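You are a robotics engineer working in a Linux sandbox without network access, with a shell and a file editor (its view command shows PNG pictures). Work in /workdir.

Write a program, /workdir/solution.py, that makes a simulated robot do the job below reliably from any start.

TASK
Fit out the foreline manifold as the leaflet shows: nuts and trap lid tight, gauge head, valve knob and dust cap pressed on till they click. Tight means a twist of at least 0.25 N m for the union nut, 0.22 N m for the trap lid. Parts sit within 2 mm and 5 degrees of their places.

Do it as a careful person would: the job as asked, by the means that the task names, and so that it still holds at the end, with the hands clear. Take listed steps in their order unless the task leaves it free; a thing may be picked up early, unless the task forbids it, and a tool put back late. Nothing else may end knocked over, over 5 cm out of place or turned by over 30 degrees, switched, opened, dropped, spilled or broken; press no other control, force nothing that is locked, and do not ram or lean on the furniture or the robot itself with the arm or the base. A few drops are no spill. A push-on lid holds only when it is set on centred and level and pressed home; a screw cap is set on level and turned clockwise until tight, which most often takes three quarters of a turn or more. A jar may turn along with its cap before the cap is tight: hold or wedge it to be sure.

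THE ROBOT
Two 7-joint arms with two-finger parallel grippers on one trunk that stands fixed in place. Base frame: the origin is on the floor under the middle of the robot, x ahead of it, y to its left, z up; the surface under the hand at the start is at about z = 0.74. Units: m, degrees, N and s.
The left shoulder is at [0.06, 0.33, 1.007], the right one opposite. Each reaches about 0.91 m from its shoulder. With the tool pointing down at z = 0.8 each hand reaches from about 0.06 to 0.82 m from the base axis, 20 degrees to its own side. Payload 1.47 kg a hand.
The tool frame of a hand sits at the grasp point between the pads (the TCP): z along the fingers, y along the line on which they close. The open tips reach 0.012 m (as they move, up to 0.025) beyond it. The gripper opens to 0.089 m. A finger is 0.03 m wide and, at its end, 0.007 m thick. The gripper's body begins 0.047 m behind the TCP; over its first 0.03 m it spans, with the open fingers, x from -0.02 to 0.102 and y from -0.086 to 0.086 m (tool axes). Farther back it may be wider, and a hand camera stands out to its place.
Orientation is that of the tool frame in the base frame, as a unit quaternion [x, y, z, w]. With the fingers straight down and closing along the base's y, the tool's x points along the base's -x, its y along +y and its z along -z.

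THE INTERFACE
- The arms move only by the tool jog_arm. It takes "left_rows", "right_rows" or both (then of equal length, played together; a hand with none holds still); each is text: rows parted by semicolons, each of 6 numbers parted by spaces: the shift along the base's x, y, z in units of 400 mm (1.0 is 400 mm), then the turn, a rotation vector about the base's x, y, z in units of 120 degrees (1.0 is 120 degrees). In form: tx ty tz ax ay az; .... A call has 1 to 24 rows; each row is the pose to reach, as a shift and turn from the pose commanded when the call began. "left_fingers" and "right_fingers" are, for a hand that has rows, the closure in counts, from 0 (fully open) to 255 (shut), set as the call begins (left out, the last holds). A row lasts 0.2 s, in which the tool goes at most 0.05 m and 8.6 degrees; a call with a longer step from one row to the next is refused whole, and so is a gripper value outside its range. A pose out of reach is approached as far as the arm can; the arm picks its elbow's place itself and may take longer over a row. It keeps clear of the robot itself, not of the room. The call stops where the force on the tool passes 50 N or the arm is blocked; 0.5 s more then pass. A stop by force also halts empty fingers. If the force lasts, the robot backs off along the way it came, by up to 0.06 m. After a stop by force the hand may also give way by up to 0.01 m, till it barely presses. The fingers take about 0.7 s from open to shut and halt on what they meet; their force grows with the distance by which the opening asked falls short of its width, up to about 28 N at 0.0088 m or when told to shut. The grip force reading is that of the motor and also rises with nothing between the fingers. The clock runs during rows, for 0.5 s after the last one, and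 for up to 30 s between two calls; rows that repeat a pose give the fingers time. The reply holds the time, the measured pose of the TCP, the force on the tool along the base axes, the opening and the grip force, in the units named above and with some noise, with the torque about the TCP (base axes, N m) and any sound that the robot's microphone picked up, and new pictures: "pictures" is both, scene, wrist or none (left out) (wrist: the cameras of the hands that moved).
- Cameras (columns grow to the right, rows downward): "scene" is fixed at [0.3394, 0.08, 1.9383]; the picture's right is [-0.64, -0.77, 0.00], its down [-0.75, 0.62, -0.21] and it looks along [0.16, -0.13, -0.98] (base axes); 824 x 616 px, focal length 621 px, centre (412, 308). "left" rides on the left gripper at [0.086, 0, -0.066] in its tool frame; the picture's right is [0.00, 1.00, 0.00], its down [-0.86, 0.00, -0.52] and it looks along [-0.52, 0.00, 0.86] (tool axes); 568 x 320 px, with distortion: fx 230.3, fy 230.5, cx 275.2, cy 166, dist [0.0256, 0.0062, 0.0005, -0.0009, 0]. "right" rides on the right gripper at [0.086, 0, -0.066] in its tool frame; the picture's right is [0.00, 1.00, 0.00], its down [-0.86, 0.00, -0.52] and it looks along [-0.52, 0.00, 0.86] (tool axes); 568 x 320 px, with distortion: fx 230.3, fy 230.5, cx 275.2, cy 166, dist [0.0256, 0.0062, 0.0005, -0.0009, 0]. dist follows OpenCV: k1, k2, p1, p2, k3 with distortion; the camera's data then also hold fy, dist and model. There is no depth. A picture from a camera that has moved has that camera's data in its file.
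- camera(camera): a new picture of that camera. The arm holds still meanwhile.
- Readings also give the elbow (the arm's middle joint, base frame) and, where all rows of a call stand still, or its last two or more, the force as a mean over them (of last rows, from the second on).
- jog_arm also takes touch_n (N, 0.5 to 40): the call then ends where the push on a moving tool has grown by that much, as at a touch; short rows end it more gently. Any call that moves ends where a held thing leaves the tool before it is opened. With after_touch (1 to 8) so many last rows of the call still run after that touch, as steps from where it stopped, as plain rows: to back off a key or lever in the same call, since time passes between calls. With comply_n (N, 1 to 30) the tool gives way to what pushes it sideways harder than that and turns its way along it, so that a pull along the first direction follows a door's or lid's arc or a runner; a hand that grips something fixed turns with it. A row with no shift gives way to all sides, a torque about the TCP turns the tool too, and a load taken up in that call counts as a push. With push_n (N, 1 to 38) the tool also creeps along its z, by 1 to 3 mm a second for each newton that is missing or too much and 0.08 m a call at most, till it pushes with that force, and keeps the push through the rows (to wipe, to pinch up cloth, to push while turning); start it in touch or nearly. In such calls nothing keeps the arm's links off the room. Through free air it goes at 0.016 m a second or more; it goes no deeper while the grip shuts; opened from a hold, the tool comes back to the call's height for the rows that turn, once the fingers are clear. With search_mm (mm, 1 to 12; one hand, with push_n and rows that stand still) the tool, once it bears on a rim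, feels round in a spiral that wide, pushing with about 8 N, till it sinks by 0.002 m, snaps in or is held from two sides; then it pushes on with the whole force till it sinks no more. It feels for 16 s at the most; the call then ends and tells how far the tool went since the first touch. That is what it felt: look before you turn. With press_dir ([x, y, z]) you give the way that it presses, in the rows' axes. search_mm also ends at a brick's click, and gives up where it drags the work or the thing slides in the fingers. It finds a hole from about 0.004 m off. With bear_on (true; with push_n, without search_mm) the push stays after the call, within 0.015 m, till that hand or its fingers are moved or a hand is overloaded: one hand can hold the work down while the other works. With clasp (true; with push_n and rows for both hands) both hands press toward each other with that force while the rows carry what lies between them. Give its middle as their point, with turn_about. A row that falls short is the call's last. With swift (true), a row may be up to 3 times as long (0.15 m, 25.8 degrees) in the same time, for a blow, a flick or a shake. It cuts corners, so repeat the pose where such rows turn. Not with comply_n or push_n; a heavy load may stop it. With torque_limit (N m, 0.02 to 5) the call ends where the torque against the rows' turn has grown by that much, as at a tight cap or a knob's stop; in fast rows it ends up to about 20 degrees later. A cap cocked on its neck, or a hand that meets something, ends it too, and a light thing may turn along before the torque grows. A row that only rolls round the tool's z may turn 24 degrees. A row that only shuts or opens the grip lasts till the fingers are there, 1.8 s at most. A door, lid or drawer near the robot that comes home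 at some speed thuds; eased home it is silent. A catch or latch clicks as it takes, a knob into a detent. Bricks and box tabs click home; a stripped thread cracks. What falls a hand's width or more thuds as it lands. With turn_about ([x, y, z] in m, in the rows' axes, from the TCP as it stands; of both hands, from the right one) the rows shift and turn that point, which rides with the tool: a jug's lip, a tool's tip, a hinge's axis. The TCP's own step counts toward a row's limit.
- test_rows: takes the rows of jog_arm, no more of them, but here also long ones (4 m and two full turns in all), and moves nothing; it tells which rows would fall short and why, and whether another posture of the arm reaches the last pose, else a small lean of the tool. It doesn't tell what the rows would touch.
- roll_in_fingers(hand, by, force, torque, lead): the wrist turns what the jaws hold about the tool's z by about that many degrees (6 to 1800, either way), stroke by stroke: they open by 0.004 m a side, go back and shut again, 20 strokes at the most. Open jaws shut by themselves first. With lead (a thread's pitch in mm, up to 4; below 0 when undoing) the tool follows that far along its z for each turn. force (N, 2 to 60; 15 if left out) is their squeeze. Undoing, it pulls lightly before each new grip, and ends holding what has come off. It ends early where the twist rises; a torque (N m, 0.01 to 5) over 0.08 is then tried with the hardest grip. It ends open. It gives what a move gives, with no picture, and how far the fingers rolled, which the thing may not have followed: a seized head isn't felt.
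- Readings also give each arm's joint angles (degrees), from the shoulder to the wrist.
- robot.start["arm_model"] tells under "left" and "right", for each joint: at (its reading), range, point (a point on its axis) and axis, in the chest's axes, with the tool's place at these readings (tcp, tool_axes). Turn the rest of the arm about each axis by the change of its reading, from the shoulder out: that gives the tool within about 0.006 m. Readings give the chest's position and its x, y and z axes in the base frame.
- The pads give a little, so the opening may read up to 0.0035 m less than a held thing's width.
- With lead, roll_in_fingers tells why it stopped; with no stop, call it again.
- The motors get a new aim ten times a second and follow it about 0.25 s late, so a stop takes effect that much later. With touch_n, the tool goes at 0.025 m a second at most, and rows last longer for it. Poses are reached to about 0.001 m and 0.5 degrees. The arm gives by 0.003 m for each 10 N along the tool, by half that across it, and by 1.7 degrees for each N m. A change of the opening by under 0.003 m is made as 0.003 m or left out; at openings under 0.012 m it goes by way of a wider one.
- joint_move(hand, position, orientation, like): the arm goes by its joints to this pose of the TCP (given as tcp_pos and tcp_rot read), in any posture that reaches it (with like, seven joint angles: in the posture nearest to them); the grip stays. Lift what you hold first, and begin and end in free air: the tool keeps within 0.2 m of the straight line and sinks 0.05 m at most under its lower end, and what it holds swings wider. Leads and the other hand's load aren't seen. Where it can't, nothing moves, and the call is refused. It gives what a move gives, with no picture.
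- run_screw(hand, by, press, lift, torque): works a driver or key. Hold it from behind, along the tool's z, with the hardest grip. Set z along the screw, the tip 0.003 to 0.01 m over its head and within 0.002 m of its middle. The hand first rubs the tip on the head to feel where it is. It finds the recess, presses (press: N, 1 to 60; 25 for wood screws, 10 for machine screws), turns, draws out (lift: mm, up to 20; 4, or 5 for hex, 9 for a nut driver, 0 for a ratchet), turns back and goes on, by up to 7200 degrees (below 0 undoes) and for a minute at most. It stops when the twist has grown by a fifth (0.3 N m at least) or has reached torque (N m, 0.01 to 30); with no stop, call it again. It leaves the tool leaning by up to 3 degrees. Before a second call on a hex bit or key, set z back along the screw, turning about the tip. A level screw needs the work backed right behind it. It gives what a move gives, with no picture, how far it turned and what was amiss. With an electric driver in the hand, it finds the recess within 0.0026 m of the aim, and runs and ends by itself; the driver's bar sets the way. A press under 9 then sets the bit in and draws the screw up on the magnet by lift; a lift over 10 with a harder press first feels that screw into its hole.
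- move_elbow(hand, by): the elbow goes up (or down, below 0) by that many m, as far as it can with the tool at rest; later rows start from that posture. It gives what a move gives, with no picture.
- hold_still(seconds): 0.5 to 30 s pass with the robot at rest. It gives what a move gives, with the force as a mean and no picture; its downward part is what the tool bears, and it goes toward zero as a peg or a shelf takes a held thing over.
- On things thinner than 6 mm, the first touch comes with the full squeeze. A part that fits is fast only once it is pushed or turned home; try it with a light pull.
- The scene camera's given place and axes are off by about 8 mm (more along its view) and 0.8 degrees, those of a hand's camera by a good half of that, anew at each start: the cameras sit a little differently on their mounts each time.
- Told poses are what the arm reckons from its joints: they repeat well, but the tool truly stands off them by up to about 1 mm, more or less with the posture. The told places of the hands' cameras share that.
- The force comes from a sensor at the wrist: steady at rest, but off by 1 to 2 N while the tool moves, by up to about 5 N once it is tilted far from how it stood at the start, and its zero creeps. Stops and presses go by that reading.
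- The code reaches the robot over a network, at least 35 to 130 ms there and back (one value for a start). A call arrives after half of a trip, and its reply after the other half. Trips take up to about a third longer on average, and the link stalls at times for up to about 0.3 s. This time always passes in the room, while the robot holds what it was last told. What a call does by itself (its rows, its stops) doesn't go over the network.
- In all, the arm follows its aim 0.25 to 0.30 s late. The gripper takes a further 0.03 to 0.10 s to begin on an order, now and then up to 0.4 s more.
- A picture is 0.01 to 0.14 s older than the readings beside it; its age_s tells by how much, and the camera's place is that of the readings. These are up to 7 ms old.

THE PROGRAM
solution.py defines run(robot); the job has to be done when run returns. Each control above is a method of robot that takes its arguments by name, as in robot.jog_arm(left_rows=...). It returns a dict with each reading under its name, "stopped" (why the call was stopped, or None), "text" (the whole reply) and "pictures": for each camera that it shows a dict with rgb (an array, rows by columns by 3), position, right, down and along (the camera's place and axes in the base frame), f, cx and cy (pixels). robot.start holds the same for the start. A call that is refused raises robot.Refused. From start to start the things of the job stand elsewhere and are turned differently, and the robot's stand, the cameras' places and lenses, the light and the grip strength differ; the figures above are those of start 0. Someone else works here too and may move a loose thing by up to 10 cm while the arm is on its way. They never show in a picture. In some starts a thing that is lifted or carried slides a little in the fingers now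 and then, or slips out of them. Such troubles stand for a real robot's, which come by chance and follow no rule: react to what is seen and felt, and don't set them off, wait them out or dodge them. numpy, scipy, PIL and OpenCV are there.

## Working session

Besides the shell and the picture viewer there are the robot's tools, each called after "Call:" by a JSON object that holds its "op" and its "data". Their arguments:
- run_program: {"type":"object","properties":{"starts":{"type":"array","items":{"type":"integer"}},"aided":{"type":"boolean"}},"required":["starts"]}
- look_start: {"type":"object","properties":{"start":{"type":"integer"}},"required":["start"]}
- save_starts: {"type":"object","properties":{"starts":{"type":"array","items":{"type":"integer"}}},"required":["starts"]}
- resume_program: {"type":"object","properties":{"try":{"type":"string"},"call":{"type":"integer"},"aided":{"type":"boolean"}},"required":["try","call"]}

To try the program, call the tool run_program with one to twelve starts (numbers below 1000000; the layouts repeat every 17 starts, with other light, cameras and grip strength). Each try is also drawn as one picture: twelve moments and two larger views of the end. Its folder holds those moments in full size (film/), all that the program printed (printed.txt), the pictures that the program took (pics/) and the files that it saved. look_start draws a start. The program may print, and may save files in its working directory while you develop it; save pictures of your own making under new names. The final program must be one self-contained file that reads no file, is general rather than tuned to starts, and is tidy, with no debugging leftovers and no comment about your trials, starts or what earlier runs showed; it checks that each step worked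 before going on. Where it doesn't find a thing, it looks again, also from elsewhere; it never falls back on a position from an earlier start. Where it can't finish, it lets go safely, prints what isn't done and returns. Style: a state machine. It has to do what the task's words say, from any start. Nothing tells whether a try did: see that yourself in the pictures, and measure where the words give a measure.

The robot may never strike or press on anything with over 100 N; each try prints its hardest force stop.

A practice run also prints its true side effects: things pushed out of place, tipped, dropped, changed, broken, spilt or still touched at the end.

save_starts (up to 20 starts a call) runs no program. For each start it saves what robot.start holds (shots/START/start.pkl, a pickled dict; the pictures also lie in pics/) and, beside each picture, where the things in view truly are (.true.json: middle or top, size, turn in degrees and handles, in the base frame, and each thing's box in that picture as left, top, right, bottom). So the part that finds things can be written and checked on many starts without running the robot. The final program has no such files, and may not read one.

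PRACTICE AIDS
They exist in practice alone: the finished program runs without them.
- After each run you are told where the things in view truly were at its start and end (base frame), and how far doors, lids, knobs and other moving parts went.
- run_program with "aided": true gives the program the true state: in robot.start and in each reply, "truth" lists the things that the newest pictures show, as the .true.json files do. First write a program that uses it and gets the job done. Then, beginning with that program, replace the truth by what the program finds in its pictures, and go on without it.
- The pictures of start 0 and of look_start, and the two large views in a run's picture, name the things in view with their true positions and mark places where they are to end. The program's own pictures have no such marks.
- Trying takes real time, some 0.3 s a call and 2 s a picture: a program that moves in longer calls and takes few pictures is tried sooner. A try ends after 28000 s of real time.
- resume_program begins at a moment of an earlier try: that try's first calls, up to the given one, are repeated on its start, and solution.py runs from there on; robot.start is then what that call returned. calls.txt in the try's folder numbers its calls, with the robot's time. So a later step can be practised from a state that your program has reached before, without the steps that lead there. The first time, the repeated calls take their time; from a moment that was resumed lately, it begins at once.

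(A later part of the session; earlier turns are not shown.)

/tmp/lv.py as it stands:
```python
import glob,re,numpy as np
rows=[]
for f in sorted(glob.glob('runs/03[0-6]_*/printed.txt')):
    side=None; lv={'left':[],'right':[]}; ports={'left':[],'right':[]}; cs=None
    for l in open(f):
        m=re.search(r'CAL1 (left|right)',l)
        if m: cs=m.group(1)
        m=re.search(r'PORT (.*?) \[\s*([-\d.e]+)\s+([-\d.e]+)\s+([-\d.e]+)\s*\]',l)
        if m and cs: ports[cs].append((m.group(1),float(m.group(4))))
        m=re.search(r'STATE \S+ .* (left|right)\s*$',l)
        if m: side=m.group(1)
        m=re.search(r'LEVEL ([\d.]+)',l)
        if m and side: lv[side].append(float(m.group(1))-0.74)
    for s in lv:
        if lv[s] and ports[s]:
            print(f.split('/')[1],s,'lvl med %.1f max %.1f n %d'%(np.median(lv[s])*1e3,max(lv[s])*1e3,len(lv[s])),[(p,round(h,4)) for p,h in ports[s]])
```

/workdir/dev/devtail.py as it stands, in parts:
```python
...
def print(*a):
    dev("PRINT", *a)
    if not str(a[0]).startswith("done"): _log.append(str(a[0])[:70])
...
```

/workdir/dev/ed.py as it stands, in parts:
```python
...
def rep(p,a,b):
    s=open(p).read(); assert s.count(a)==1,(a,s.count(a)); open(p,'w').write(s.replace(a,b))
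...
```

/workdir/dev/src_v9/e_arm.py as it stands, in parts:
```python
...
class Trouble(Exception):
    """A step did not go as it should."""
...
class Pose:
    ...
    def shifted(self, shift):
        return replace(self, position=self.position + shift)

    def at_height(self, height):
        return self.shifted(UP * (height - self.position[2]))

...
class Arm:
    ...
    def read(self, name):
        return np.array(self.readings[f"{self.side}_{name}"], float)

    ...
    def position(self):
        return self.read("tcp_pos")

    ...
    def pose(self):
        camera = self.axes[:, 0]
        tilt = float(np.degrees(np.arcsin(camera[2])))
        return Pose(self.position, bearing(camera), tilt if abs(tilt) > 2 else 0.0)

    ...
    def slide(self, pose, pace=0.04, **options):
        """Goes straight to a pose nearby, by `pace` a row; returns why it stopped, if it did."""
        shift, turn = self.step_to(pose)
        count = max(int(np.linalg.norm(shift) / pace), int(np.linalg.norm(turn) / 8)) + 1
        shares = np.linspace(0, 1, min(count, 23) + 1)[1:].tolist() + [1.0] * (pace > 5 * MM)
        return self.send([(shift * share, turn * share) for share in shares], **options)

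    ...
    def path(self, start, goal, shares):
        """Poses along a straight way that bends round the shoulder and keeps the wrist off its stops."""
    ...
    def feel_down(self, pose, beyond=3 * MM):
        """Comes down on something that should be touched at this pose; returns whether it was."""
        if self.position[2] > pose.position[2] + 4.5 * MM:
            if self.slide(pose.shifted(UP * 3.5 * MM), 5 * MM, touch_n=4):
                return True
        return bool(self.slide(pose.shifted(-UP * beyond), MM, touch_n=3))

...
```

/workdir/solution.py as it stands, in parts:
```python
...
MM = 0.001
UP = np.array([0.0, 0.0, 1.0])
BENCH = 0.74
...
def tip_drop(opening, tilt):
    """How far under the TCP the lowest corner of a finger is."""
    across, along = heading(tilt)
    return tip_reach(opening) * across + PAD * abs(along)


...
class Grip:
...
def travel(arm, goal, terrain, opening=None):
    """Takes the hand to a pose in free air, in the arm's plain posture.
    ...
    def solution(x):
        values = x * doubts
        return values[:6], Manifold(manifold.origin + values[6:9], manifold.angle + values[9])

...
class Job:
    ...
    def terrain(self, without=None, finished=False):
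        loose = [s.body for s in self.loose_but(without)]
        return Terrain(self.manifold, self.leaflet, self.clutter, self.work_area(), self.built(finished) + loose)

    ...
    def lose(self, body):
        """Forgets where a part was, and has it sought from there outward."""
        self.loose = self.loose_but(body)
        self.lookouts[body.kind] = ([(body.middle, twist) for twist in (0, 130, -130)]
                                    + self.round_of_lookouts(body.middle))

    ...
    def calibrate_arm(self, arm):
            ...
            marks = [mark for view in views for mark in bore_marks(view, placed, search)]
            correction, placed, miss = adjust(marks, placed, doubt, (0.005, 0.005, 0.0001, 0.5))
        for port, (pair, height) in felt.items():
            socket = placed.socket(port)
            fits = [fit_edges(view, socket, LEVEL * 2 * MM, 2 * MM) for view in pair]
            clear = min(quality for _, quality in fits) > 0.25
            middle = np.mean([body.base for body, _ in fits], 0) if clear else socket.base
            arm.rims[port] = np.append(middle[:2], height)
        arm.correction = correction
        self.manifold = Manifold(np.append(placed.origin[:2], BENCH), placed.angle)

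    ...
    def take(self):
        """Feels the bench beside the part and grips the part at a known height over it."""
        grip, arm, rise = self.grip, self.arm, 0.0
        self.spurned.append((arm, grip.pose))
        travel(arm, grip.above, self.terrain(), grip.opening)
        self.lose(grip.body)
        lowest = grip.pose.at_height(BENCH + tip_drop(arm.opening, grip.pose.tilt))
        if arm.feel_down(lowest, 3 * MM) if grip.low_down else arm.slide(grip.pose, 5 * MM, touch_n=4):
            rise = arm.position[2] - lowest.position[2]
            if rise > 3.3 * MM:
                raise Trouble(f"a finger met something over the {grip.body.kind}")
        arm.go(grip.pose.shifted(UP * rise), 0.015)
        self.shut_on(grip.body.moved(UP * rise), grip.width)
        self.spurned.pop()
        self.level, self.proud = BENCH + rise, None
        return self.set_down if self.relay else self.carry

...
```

```bash
cd /workdir; grep -h "PORT\|LEVEL\|CAL1" runs/036_start164/log.txt | head -14;  grep -h STATE runs/036_start164/log.txt | head -8; sed -i 's/printed.txt/log.txt/' /tmp/lv.py; python /tmp/lv.py | tail -50
```

```text
  10   22.6 CAL1 left 10 0.06579848906517327 [-0.003   0.0033  0.0035  0.0041  0.0003  0.0006] Manifold(origin=array([0.6258, 0.0199, 0.7401]), angle=-0.2273348100687567)
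  33   54.6 PORT trap [0.6258 0.1819 0.8084] [([0.32, 0.43], 0.48), ([0.24, -0.39], 0.54)]
  33   54.6 PORT gauge [0.6255 0.0999 0.7903] [([-0.1, -0.23], 0.5), ([0.07, 0.22], 0.54)]
  33   54.6 PORT vent [0.6255 0.0199 0.7905] [([-0.26, -0.05], 0.55), ([0.17, 0.1], 0.54)]
  43   78.1 CAL1 right 10 0.39935141213668857 [ 0.0025 -0.0031 -0.0093 -0.006  -0.0113 -0.0067] Manifold(origin=array([0.6262, 0.0201, 0.7398]), angle=-0.5718221043265513)
  66  109.9 PORT vent [0.6249 0.02   0.7905] [([-0.23, -0.35], 0.44), ([-0.19, 0.19], 0.45)]
  66  109.9 PORT spare [ 0.6253 -0.06    0.7902] [([0.31, 0.06], 0.49), ([0.03, -0.15], 0.44)]
  66  109.9 PORT pump [ 0.6249 -0.1399  0.7903] [([-0.39, -0.18], 0.46), ([-0.07, 0.27], 0.51)]
  74  136.4 LEVEL 0.74 [ 0.1  0.1 -0.1] [0.0001 0.0001 0.0001]
 139  211.7 LEVEL 0.7403 [-0.2  0.3  0.4] [ 0.0003  0.0004 -0.0051]
 157  244.8 LEVEL 0.7406 [-0.2  0.   0.5] [ 0.0005  0.0001 -0.0039]
 174  274.1 LEVEL 0.7402 [ 0.2 -0.2  0.4] [ 0.0002 -0.0005 -0.0042]
 192  304.4 LEVEL 0.7403 [0.  0.2 0.3] [-0.0005 -0.0002 -0.0042]
 209  339.6 LEVEL 0.7403 [-0.9 -0.4  0.5] [ 0.0004  0.0004 -0.0041]
   0    0.0 STATE find_work drying cartridge on the trap port None
   3    5.7 STATE calibrate drying cartridge on the trap port None
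  66  109.9 STATE choose drying cartridge on the trap port right
  66  109.9 STATE approach drying cartridge on the trap port right
  72  129.9 STATE take drying cartridge on the trap port left
  76  138.6 STATE carry drying cartridge on the trap port left
  79  143.7 STATE seat drying cartridge on the trap port left
 115  176.5 STATE press drying cartridge on the trap port left
031_start150 right lvl med 0.7 max 1.1 n 19 [('trap', 0.8084), ('gauge', 0.7908), ('vent', 0.7905), ('spare', 0.7904), ('pump', 0.7905)]
031_start151 left lvl med 0.3 max 0.6 n 12 [('trap', 0.8083), ('gauge', 0.7904)]
031_start151 right lvl med 0.3 max 0.7 n 13 [('vent', 0.7901), ('spare', 0.7901), ('pump', 0.7903)]
032_start152 left lvl med 0.4 max 0.6 n 10 [('trap', 0.8083), ('gauge', 0.7905)]
032_start152 right lvl med 0.3 max 0.6 n 23 [('gauge', 0.7902), ('vent', 0.7904), ('spare', 0.7902), ('pump', 0.7903)]
032_start153 left lvl med 0.2 max 0.7 n 9 [('trap', 0.8081)]
032_start153 right lvl med 0.0 max 0.3 n 25 [('gauge', 0.7899), ('vent', 0.79), ('spare', 0.79), ('pump', 0.7903)]
032_start154 left lvl med 0.4 max 1.0 n 12 [('trap', 0.8082), ('gauge', 0.79), ('vent', 0.7904), ('spare', 0.79)]
032_start154 right lvl med 0.3 max 1.0 n 14 [('gauge', 0.7901), ('vent', 0.79), ('spare', 0.7902), ('pump', 0.7901)]
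032_start155 left lvl med 0.8 max 1.5 n 15 [('trap', 0.8089), ('gauge', 0.7907), ('vent', 0.7908), ('spare', 0.791), ('pump', 0.7909)]
032_start155 right lvl med 0.3 max 0.6 n 7 [('gauge', 0.7902), ('vent', 0.7904), ('spare', 0.7903), ('pump', 0.7904)]
032_start156 left lvl med 0.5 max 0.9 n 15 [('trap', 0.8086), ('gauge', 0.7906), ('vent', 0.7906)]
032_start156 right lvl med 0.3 max 0.5 n 17 [('vent', 0.7903), ('spare', 0.7903), ('pump', 0.7904)]
032_start157 left lvl med 0.0 max 0.4 n 18 [('trap', 0.808), ('gauge', 0.7899)]
032_start157 right lvl med 1.2 max 1.5 n 17 [('vent', 0.7916), ('spare', 0.7911), ('pump', 0.7914)]
032_start158 left lvl med 0.2 max 1.3 n 16 [('trap', 0.8082), ('gauge', 0.7903), ('vent', 0.79)]
032_start158 right lvl med 0.1 max 0.4 n 11 [('vent', 0.7898), ('spare', 0.7902), ('pump', 0.7902)]
032_start159 left lvl med 0.0 max 0.1 n 3 [('trap', 0.8077)]
032_start159 right lvl med 0.8 max 1.2 n 19 [('trap', 0.8086), ('gauge', 0.7906), ('vent', 0.7905), ('spare', 0.7906), ('pump', 0.7905)]
032_start160 left lvl med 1.0 max 1.0 n 3 [('trap', 0.8091)]
032_start160 right lvl med 0.3 max 0.5 n 16 [('gauge', 0.7901), ('vent', 0.7902), ('spare', 0.7903), ('pump', 0.7903)]
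032_start161 left lvl med 0.6 max 0.7 n 7 [('trap', 0.8087), ('gauge', 0.7904), ('vent', 0.7906), ('spare', 0.7906)]
032_start161 right lvl med 0.4 max 1.1 n 22 [('trap', 0.8082), ('gauge', 0.7904), ('vent', 0.7904), ('spare', 0.7902), ('pump', 0.7903)]
032_start162 left lvl med 0.4 max 0.6 n 12 [('trap', 0.8084), ('gauge', 0.7903), ('vent', 0.7903), ('spare', 0.7903)]
032_start162 right lvl med 0.3 max 1.7 n 14 [('gauge', 0.79), ('vent', 0.7902), ('spare', 0.7901), ('pump', 0.7902)]
032_start163 left lvl med 0.1 max 0.4 n 8 [('trap', 0.8082), ('gauge', 0.7903)]
032_start163 right lvl med 0.3 max 0.5 n 23 [('gauge', 0.7902), ('vent', 0.79), ('spare', 0.7901), ('pump', 0.7901)]
036_start164 left lvl med 0.3 max 1.0 n 13 [('trap', 0.8084), ('gauge', 0.7903), ('vent', 0.7905)]
036_start164 right lvl med 0.3 max 0.4 n 11 [('vent', 0.7905), ('spare', 0.7902), ('pump', 0.7903)]
036_start165 left lvl med 0.4 max 0.8 n 9 [('trap', 0.8084), ('gauge', 0.79), ('vent', 0.7902)]
036_start165 right lvl med 0.2 max 0.4 n 11 [('gauge', 0.7901), ('vent', 0.7901), ('spare', 0.7902), ('pump', 0.7901)]
036_start166 left lvl med 0.6 max 0.9 n 4 [('trap', 0.8087)]
036_start166 right lvl med 0.2 max 1.1 n 19 [('gauge', 0.7901), ('vent', 0.7903), ('spare', 0.7904), ('pump', 0.7902)]
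036_start167 right lvl med 0.4 max 0.7 n 19 [('trap', 0.8081), ('gauge', 0.7903), ('vent', 0.7903), ('spare', 0.7903), ('pump', 0.7903)]
036_start168 left lvl med 0.2 max 3.1 n 12 [('trap', 0.808), ('gauge', 0.7904)]
036_start168 right lvl med 0.0 max 0.7 n 14 [('vent', 0.79), ('spare', 0.79), ('pump', 0.7899)]
036_start169 left lvl med 0.0 max 0.2 n 7 [('trap', 0.808), ('gauge', 0.79)]
036_start169 right lvl med -0.2 max 0.6 n 14 [('gauge', 0.7898), ('vent', 0.7897), ('spare', 0.7897), ('pump', 0.7897)]
036_start170 left lvl med 0.3 max 0.5 n 7 [('trap', 0.8084)]
036_start170 right lvl med 0.3 max 0.5 n 21 [('gauge', 0.79), ('vent', 0.7904), ('spare', 0.7901), ('pump', 0.7904)]
036_start171 left lvl med 0.2 max 0.5 n 14 [('trap', 0.8081), ('gauge', 0.7902), ('vent', 0.7903), ('spare', 0.7902)]
036_start171 right lvl med 0.4 max 0.5 n 7 [('vent', 0.7902), ('spare', 0.7903), ('pump', 0.7903)]
036_start172 left lvl med 0.4 max 0.9 n 14 [('trap', 0.8082), ('gauge', 0.7904), ('vent', 0.7902), ('spare', 0.7903), ('pump', 0.7903)]
036_start172 right lvl med 0.8 max 1.1 n 5 [('gauge', 0.7908), ('vent', 0.7907), ('spare', 0.7905), ('pump', 0.7906)]
036_start173 left lvl med 0.8 max 1.1 n 13 [('trap', 0.8088), ('gauge', 0.7907), ('vent', 0.7909)]
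036_start173 right lvl med 0.3 max 0.5 n 12 [('vent', 0.7903), ('spare', 0.7902), ('pump', 0.7903)]
036_start174 left lvl med -0.1 max 0.3 n 11 [('trap', 0.8078), ('gauge', 0.7898)]
036_start174 right lvl med -0.5 max 0.0 n 16 [('vent', 0.7894), ('spare', 0.7895), ('pump', 0.7894)]
036_start175 left lvl med 0.1 max 0.4 n 12 [('trap', 0.8079), ('gauge', 0.7898), ('vent', 0.7899)]
036_start175 right lvl med 0.3 max 0.6 n 10 [('vent', 0.7903), ('spare', 0.7905), ('pump', 0.7903)]
```

```bash
cd /workdir/dev; grep -n "BENCH" src/g_job.py src/e_arm.py; sed -n 50,70p src/e_arm.py; sed -n 540,600p src/g_job.py; sed -n 700,780p src/g_job.py
```

```text
src/g_job.py:106:        self.level, self.relay, self.proud = BENCH, False, None
src/g_job.py:163:        floor = disc_grid(np.array([0.5, 0.0, BENCH]), 0.35, 0.03)
src/g_job.py:183:        places = disc_grid(np.append(middle[:2], BENCH), radius, 4 * MM)
src/g_job.py:260:            arm.jump(arm.within_reach(np.array([0.5, y * np.sign(arm.shoulder[1]), BENCH + 0.32]), twist))
src/g_job.py:305:        self.manifold = Manifold(np.append(placed.origin[:2], BENCH), placed.angle)
src/g_job.py:325:        self.manifold = Manifold(np.append(placed.origin[:2], BENCH), placed.angle)
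src/g_job.py:439:            spot, twist = np.append(lookout[0][:2], BENCH + 0.19), lookout[1]
src/g_job.py:495:        lowest = grip.pose.at_height(BENCH + tip_drop(arm.opening, grip.pose.tilt))
src/g_job.py:500:        dev("LEVEL", round(BENCH + rise, 4), arm.read("wrist_force"), (arm.position - grip.pose.position).round(4))  #dev
src/g_job.py:506:        self.level, self.proud = BENCH + rise, None
src/g_job.py:565:        if not touched or arm.held.foot[2] > BENCH + 0.014 + 0.004 * len(self.barred):
src/e_arm.py:142:        return self.within_reach(pose.at_height(BENCH + 0.2).position, self.twist(pose)).at_height(pose.position[2])
    """One arm with its gripper and camera. Its twist is the yaw against the way the arm points."""
    STRETCH, WRIST_BACK, WRIST_ASIDE = 0.636, 0.247, 0.076

    def __init__(self, robot, side, readings):
        model = robot.start["arm_model"][side]
        self.robot, self.side, self.readings = robot, side, readings
        self.shoulder = np.add(readings["chest position"], model["point"][1])
        self.shoulder_sense = np.sign(model["axis"][0][2])
        self.wrist_sense = -np.sign(np.dot(model["axis"][6], model["tool_axes"][2]))
        outward = np.append(0.27 * heading(55 * np.sign(self.shoulder[1])), 0.07)
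        self.berths = [self.shoulder + outward, np.append(self.position[:2], self.shoulder[2] + outward[2]),
                       self.shoulder + outward * [1, -1, 1]]
        self.correction, self.calibrations = np.zeros(6), 0
        self.rims = {}
        self.load, self.load_width = None, 0.0
        self.clicked = self.parked = False

    def read(self, name):
        return np.array(self.readings[f"{self.side}_{name}"], float)

    @property
        port = self.manifold.socket(self.task.port).base
        for tilt, (least, terrain) in itertools.product(tilts, demands):
            for spot in spots if terrain else sorted(spots, key=lambda spot: apart(spot, port)):
                for pose in landings(arm, spot, tilt, grip.opening, now, least):
                    body = settled(pose.holding(arm.load))
                    if terrain is None or any(onward.clearance > least
                                              for onward in self.onward_grips(self.task, body, terrain)):
                        return pose
                    if not body.lying:
                        break
        self.barred.clear()
        raise Trouble(f"there is no room to set the {arm.load.kind} down")

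    def set_down(self):
        """Sets the held part on a spot that it has seen to be free, to be taken afresh."""
        arm, opening, pose = self.arm, self.grip.opening, self.free_pose()
        place = settled(pose.holding(arm.load))
        self.barred.append(place)
        travel(arm, pose.shifted(UP * HOVER), self.terrain())
        if pose.tilt < 50:
            self.survey(arm.look(), place.middle, 0.11, [arm.held, arm.held.moved(-UP * 0.012)])
            if self.terrain().clearance(pose.carry(skin_of(opening, arm.load))) < 2 * MM:
                raise Trouble("something stands where the bench seemed free")
        touched = arm.feel_down(pose, 0.014)
        dev("DOWN", touched, arm.held.foot.round(4), round(arm.held.lean), round(pose.tilt), round(arm.twist(pose)), arm.read("joint angles"))  #dev
        if not touched or arm.held.foot[2] > BENCH + 0.014 + 0.004 * len(self.barred):
            arm.go(pose.shifted(UP * HOVER))
            raise Trouble("the bench is not free there")
        body, clings = arm.held, self.judge_misfit(arm.held.foot[2] - self.level)
        self.refuted.clear()
        self.remember(settled(body))
        arm.let_go(opening)
        if clings:
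            self.shut_on(body, self.grip.width)
            self.loose = self.loose_but(body)
        else:
            self.barred.clear()
        arm.go(pose.shifted(UP * HOVER), 0.02)
        return self.set_down if clings else self.choose

    def judge_misfit(self, rise):
        """Learns why a part stood proud on its port from how high it meets the bench.

        If as high, it has only slid in the fingers. Otherwise it may be upside down, or its mate
        amiss. Returns whether it is so much higher that its mate seems to cling to it.
        """
        proud, self.proud = self.proud, None
        if proud is None or 1.2 * MM < rise < proud + 4 * MM:
            return False
        self.task.misfits += 1
        self.upset.add(self.task.kind)
        self.doubt_port(self.task.port)
        return rise > 4 * MM

    # ------------------------------------------------------------ states: fitting a part

    def depth(self):
        return float(self.arm.held.base[2] - self.arm.rims[self.task.port][2])

    def lower(self, offset):
        """Lowers the part, aiming afresh on the way, until it meets something."""
            if len(twists) >= 5 and max(twists[-3:]) < 0.08:
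                break
        return len(twists) >= 4 and min(twists[-4:]) > 1.15 * torque

    def tips_on(self, depth):
        """The pose in which the finger tips touch the top of the part when its bottom is at this depth."""
        kind, rim = self.task.kind, self.arm.rims[self.task.port]
        height = depth + SHAPES[kind].height + tip_reach(FITS[kind].span)
        return Pose(rim + [*np.add((0, 0), self.stems.get(self.task.port, 0.0)), height], self.port_yaw(rim))

    def feel_top(self):
        """The depth at which the finger tips find the part, or None if it is not on its port."""
        arm, task, way = self.arm, self.task, FITS[self.task.kind]
        thought = task.body.base[2] - self.on_port(task, 0.0).base[2]
        above = self.tips_on(max(way.entry, thought) + 0.012)
        if apart(arm.position, above.position) > 0.012:
            travel(arm, above, self.terrain())
        else:
            arm.go(replace(above, yaw=arm.pose.yaw), 0.015)
            arm.roll(arm.twist(above) - arm.wrist_angle)
        arm.set_fingers(way.span)
        touched = arm.feel_down(self.tips_on(thought), thought - way.home + way.slack + 3 * MM)
        depth = arm.position[2] - self.tips_on(0.0).position[2]
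        dev("TOP", task.kind, touched, "depth %.1f" % (depth * 1e3))  #dev
        return depth if touched and depth > way.home - way.slack else None

    def press(self):
        """Presses the part home with the shut finger tips, harder and harder until it clicks."""
        arm, task, way = self.arm, self.task, FITS[self.task.kind]
        if self.feel_top() is None:
            raise Trouble(f"the {task} is not under the fingers")
        home = self.tips_on(way.home)

        def enough(force):
            return force > 15 and (arm.clicked if way.clicks else arm.position[2] < home.position[2] + 0.5 * MM)

        short = arm.push(home.shifted(-UP * 4 * MM), 41, enough) - home.position[2]
        dev("PRESSED", task.kind, "depth %.1f" % ((way.home + short) * 1e3), arm.clicked)  #dev
        arm.go(home.shifted(UP * (short + 0.012)), 0.01)
        task.body = self.on_port(task, way.home + max(short, 0.0))
        if short > (2.5 * MM if arm.clicked else 1.2 * MM):
            raise Trouble(f"the {task} does not go home")
        task.fast = True
        return self.check

    def view_port(self):
        """A view of the task's port from over it, and the things that may hide the part there."""
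        arm, task = self.arm, self.task
        rim = arm.rims[task.port]
        over = Pose(np.append(rim[:2], self.stack_top(task.port) + 0.04), arm.pose.yaw)
        if apart(arm.position, rim) > 0.012:
            travel(arm, replace(over, yaw=self.port_yaw(rim)), self.terrain())
        else:
            arm.go(over, 0.02)
        arm.set_fingers(0.07)
        return arm.look(), [body for body in self.built() if body is not task.body
                            and body.top > rim[2] + FITS[task.kind].home]

    def check(self):
        """Looks at the part on its port; where the picture leaves doubt, it is examined."""
        task, rim = self.task, self.arm.rims[self.task.port]
        view, others = self.view_port()
        expected = Body(task.kind, rim + UP * FITS[task.kind].home)
        body, quality = fit_edges(view, expected, np.concatenate([LEVEL * MM, RISE * 0.5 * MM, TIP * 0.04]),
                                  2 * MM, others)
        if task.kind == "union nut":
            kind = next(other.kind for other in self.tasks if other.port == task.port and other.step == 4)
            stem, clear = fit_edges(view, Body(kind, rim + UP * FITS[kind].home), LEVEL * MM, 2 * MM, [body])
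            self.stems[task.port] = (stem.base - rim)[:2].clip(-1.3 * MM, 1.3 * MM) * (clear > 0.3)
            dev("STEM", kind, ((stem.base - rim) * 1e3).round(2), round(clear, 2))  #dev
        dev("CHECK", task.kind, ((body.middle - expected.middle) * 1e3).round(2), "lean %.1f q %.2f" % (body.lean, quality))  #dev
        if quality < 0.3 or body.lean > 3 or np.linalg.norm(body.middle - expected.middle) > 1.8 * MM:
            return self.examine
        return self.tick_off

    def examine(self):
        """Looks whether a doubtful part lies beside its seat; if not, it is gauged by touch."""
        task, way = self.task, FITS[self.task.kind]
        self.use(min(self.servers(task.port), key=lambda arm: arm is not self.arm))
        if task.fast or task.astray:
            task.astray = False
```

```bash
cd /workdir/dev; cat > /tmp/e10.py <<'E'
import sys; sys.path.insert(0,'/workdir/dev')
from ed import *
import ed
print([n for n in dir(ed) if n.isupper()])
rep(G,'''        grip, arm, rise = self.grip, self.arm, 0.0
        self.spurned.append((arm, grip.pose))
        travel(arm, grip.above, self.terrain(), grip.opening)
        self.lose(grip.body)
        lowest = grip.pose.at_height(BENCH + tip_drop(arm.opening, grip.pose.tilt))
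        if arm.feel_down(lowest, 3 * MM) if grip.low_down else arm.slide(grip.pose, 5 * MM, touch_n=4):
            rise = arm.position[2] - lowest.position[2]
            if rise > 3.3 * MM:
                raise Trouble(f"a finger met something over the {grip.body.kind}")
''','''        grip, arm, rise = self.grip, self.arm, self.arm.height_error
        self.spurned.append((arm, grip.pose))
        travel(arm, grip.above, self.terrain(), grip.opening)
        self.lose(grip.body)
        aim = grip.pose.shifted(UP * rise)
        lowest = grip.pose.at_height(BENCH + rise + tip_drop(arm.opening, grip.pose.tilt))
        if arm.feel_down(lowest, 3 * MM) if grip.low_down else arm.slide(aim, 5 * MM, touch_n=4):
            short = arm.position[2] - lowest.position[2]
            if short > 3.1 * MM:
                raise Trouble(f"a finger met something over the {grip.body.kind}")
            rise += short
''')
rep(G,'''        arm.correction = correction
''','''        arm.correction, arm.height_error = correction, rise
''')
rep('src/e_arm.py' if not hasattr(ed,'E') else ed.E,'''        self.correction, self.calibrations = np.zeros(6), 0
''','''        self.correction, self.height_error, self.calibrations = np.zeros(6), 0.0, 0
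''')
E
python /tmp/e10.py; python build.py; python unused.py; diff final_v9.py ../solution.py; python -c "import ast;ast.parse(open('/workdir/solution.py').read())"; cp ../solution.py final_v10.py; md5sum final_v10.py
```

```text
['A', 'B', 'C', 'D', 'E', 'F', 'G']
2438 lines
once: ['__str__']
never loaded: ['__str__', '__init__', '_']
long []
[]
997c997
<         self.correction, self.calibrations = np.zeros(6), 0
---
>         self.correction, self.height_error, self.calibrations = np.zeros(6), 0.0, 0
1895c1895
<         arm.correction = correction
---
>         arm.correction, arm.height_error = correction, rise
2059c2059
<         grip, arm, rise = self.grip, self.arm, 0.0
---
>         grip, arm, rise = self.grip, self.arm, self.arm.height_error
2063,2066c2063,2067
<         lowest = grip.pose.at_height(BENCH + tip_drop(arm.opening, grip.pose.tilt))
<         if arm.feel_down(lowest, 3 * MM) if grip.low_down else arm.slide(grip.pose, 5 * MM, touch_n=4):
<             rise = arm.position[2] - lowest.position[2]
<             if rise > 3.3 * MM:
---
>         aim = grip.pose.shifted(UP * rise)
>         lowest = grip.pose.at_height(BENCH + rise + tip_drop(arm.opening, grip.pose.tilt))
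>         if arm.feel_down(lowest, 3 * MM) if grip.low_down else arm.slide(aim, 5 * MM, touch_n=4):
>             short = arm.position[2] - lowest.position[2]
>             if short > 3.1 * MM:
2067a2069
>             rise += short
931ec27dbbc009180c503517f759bb2c  final_v10.py
```

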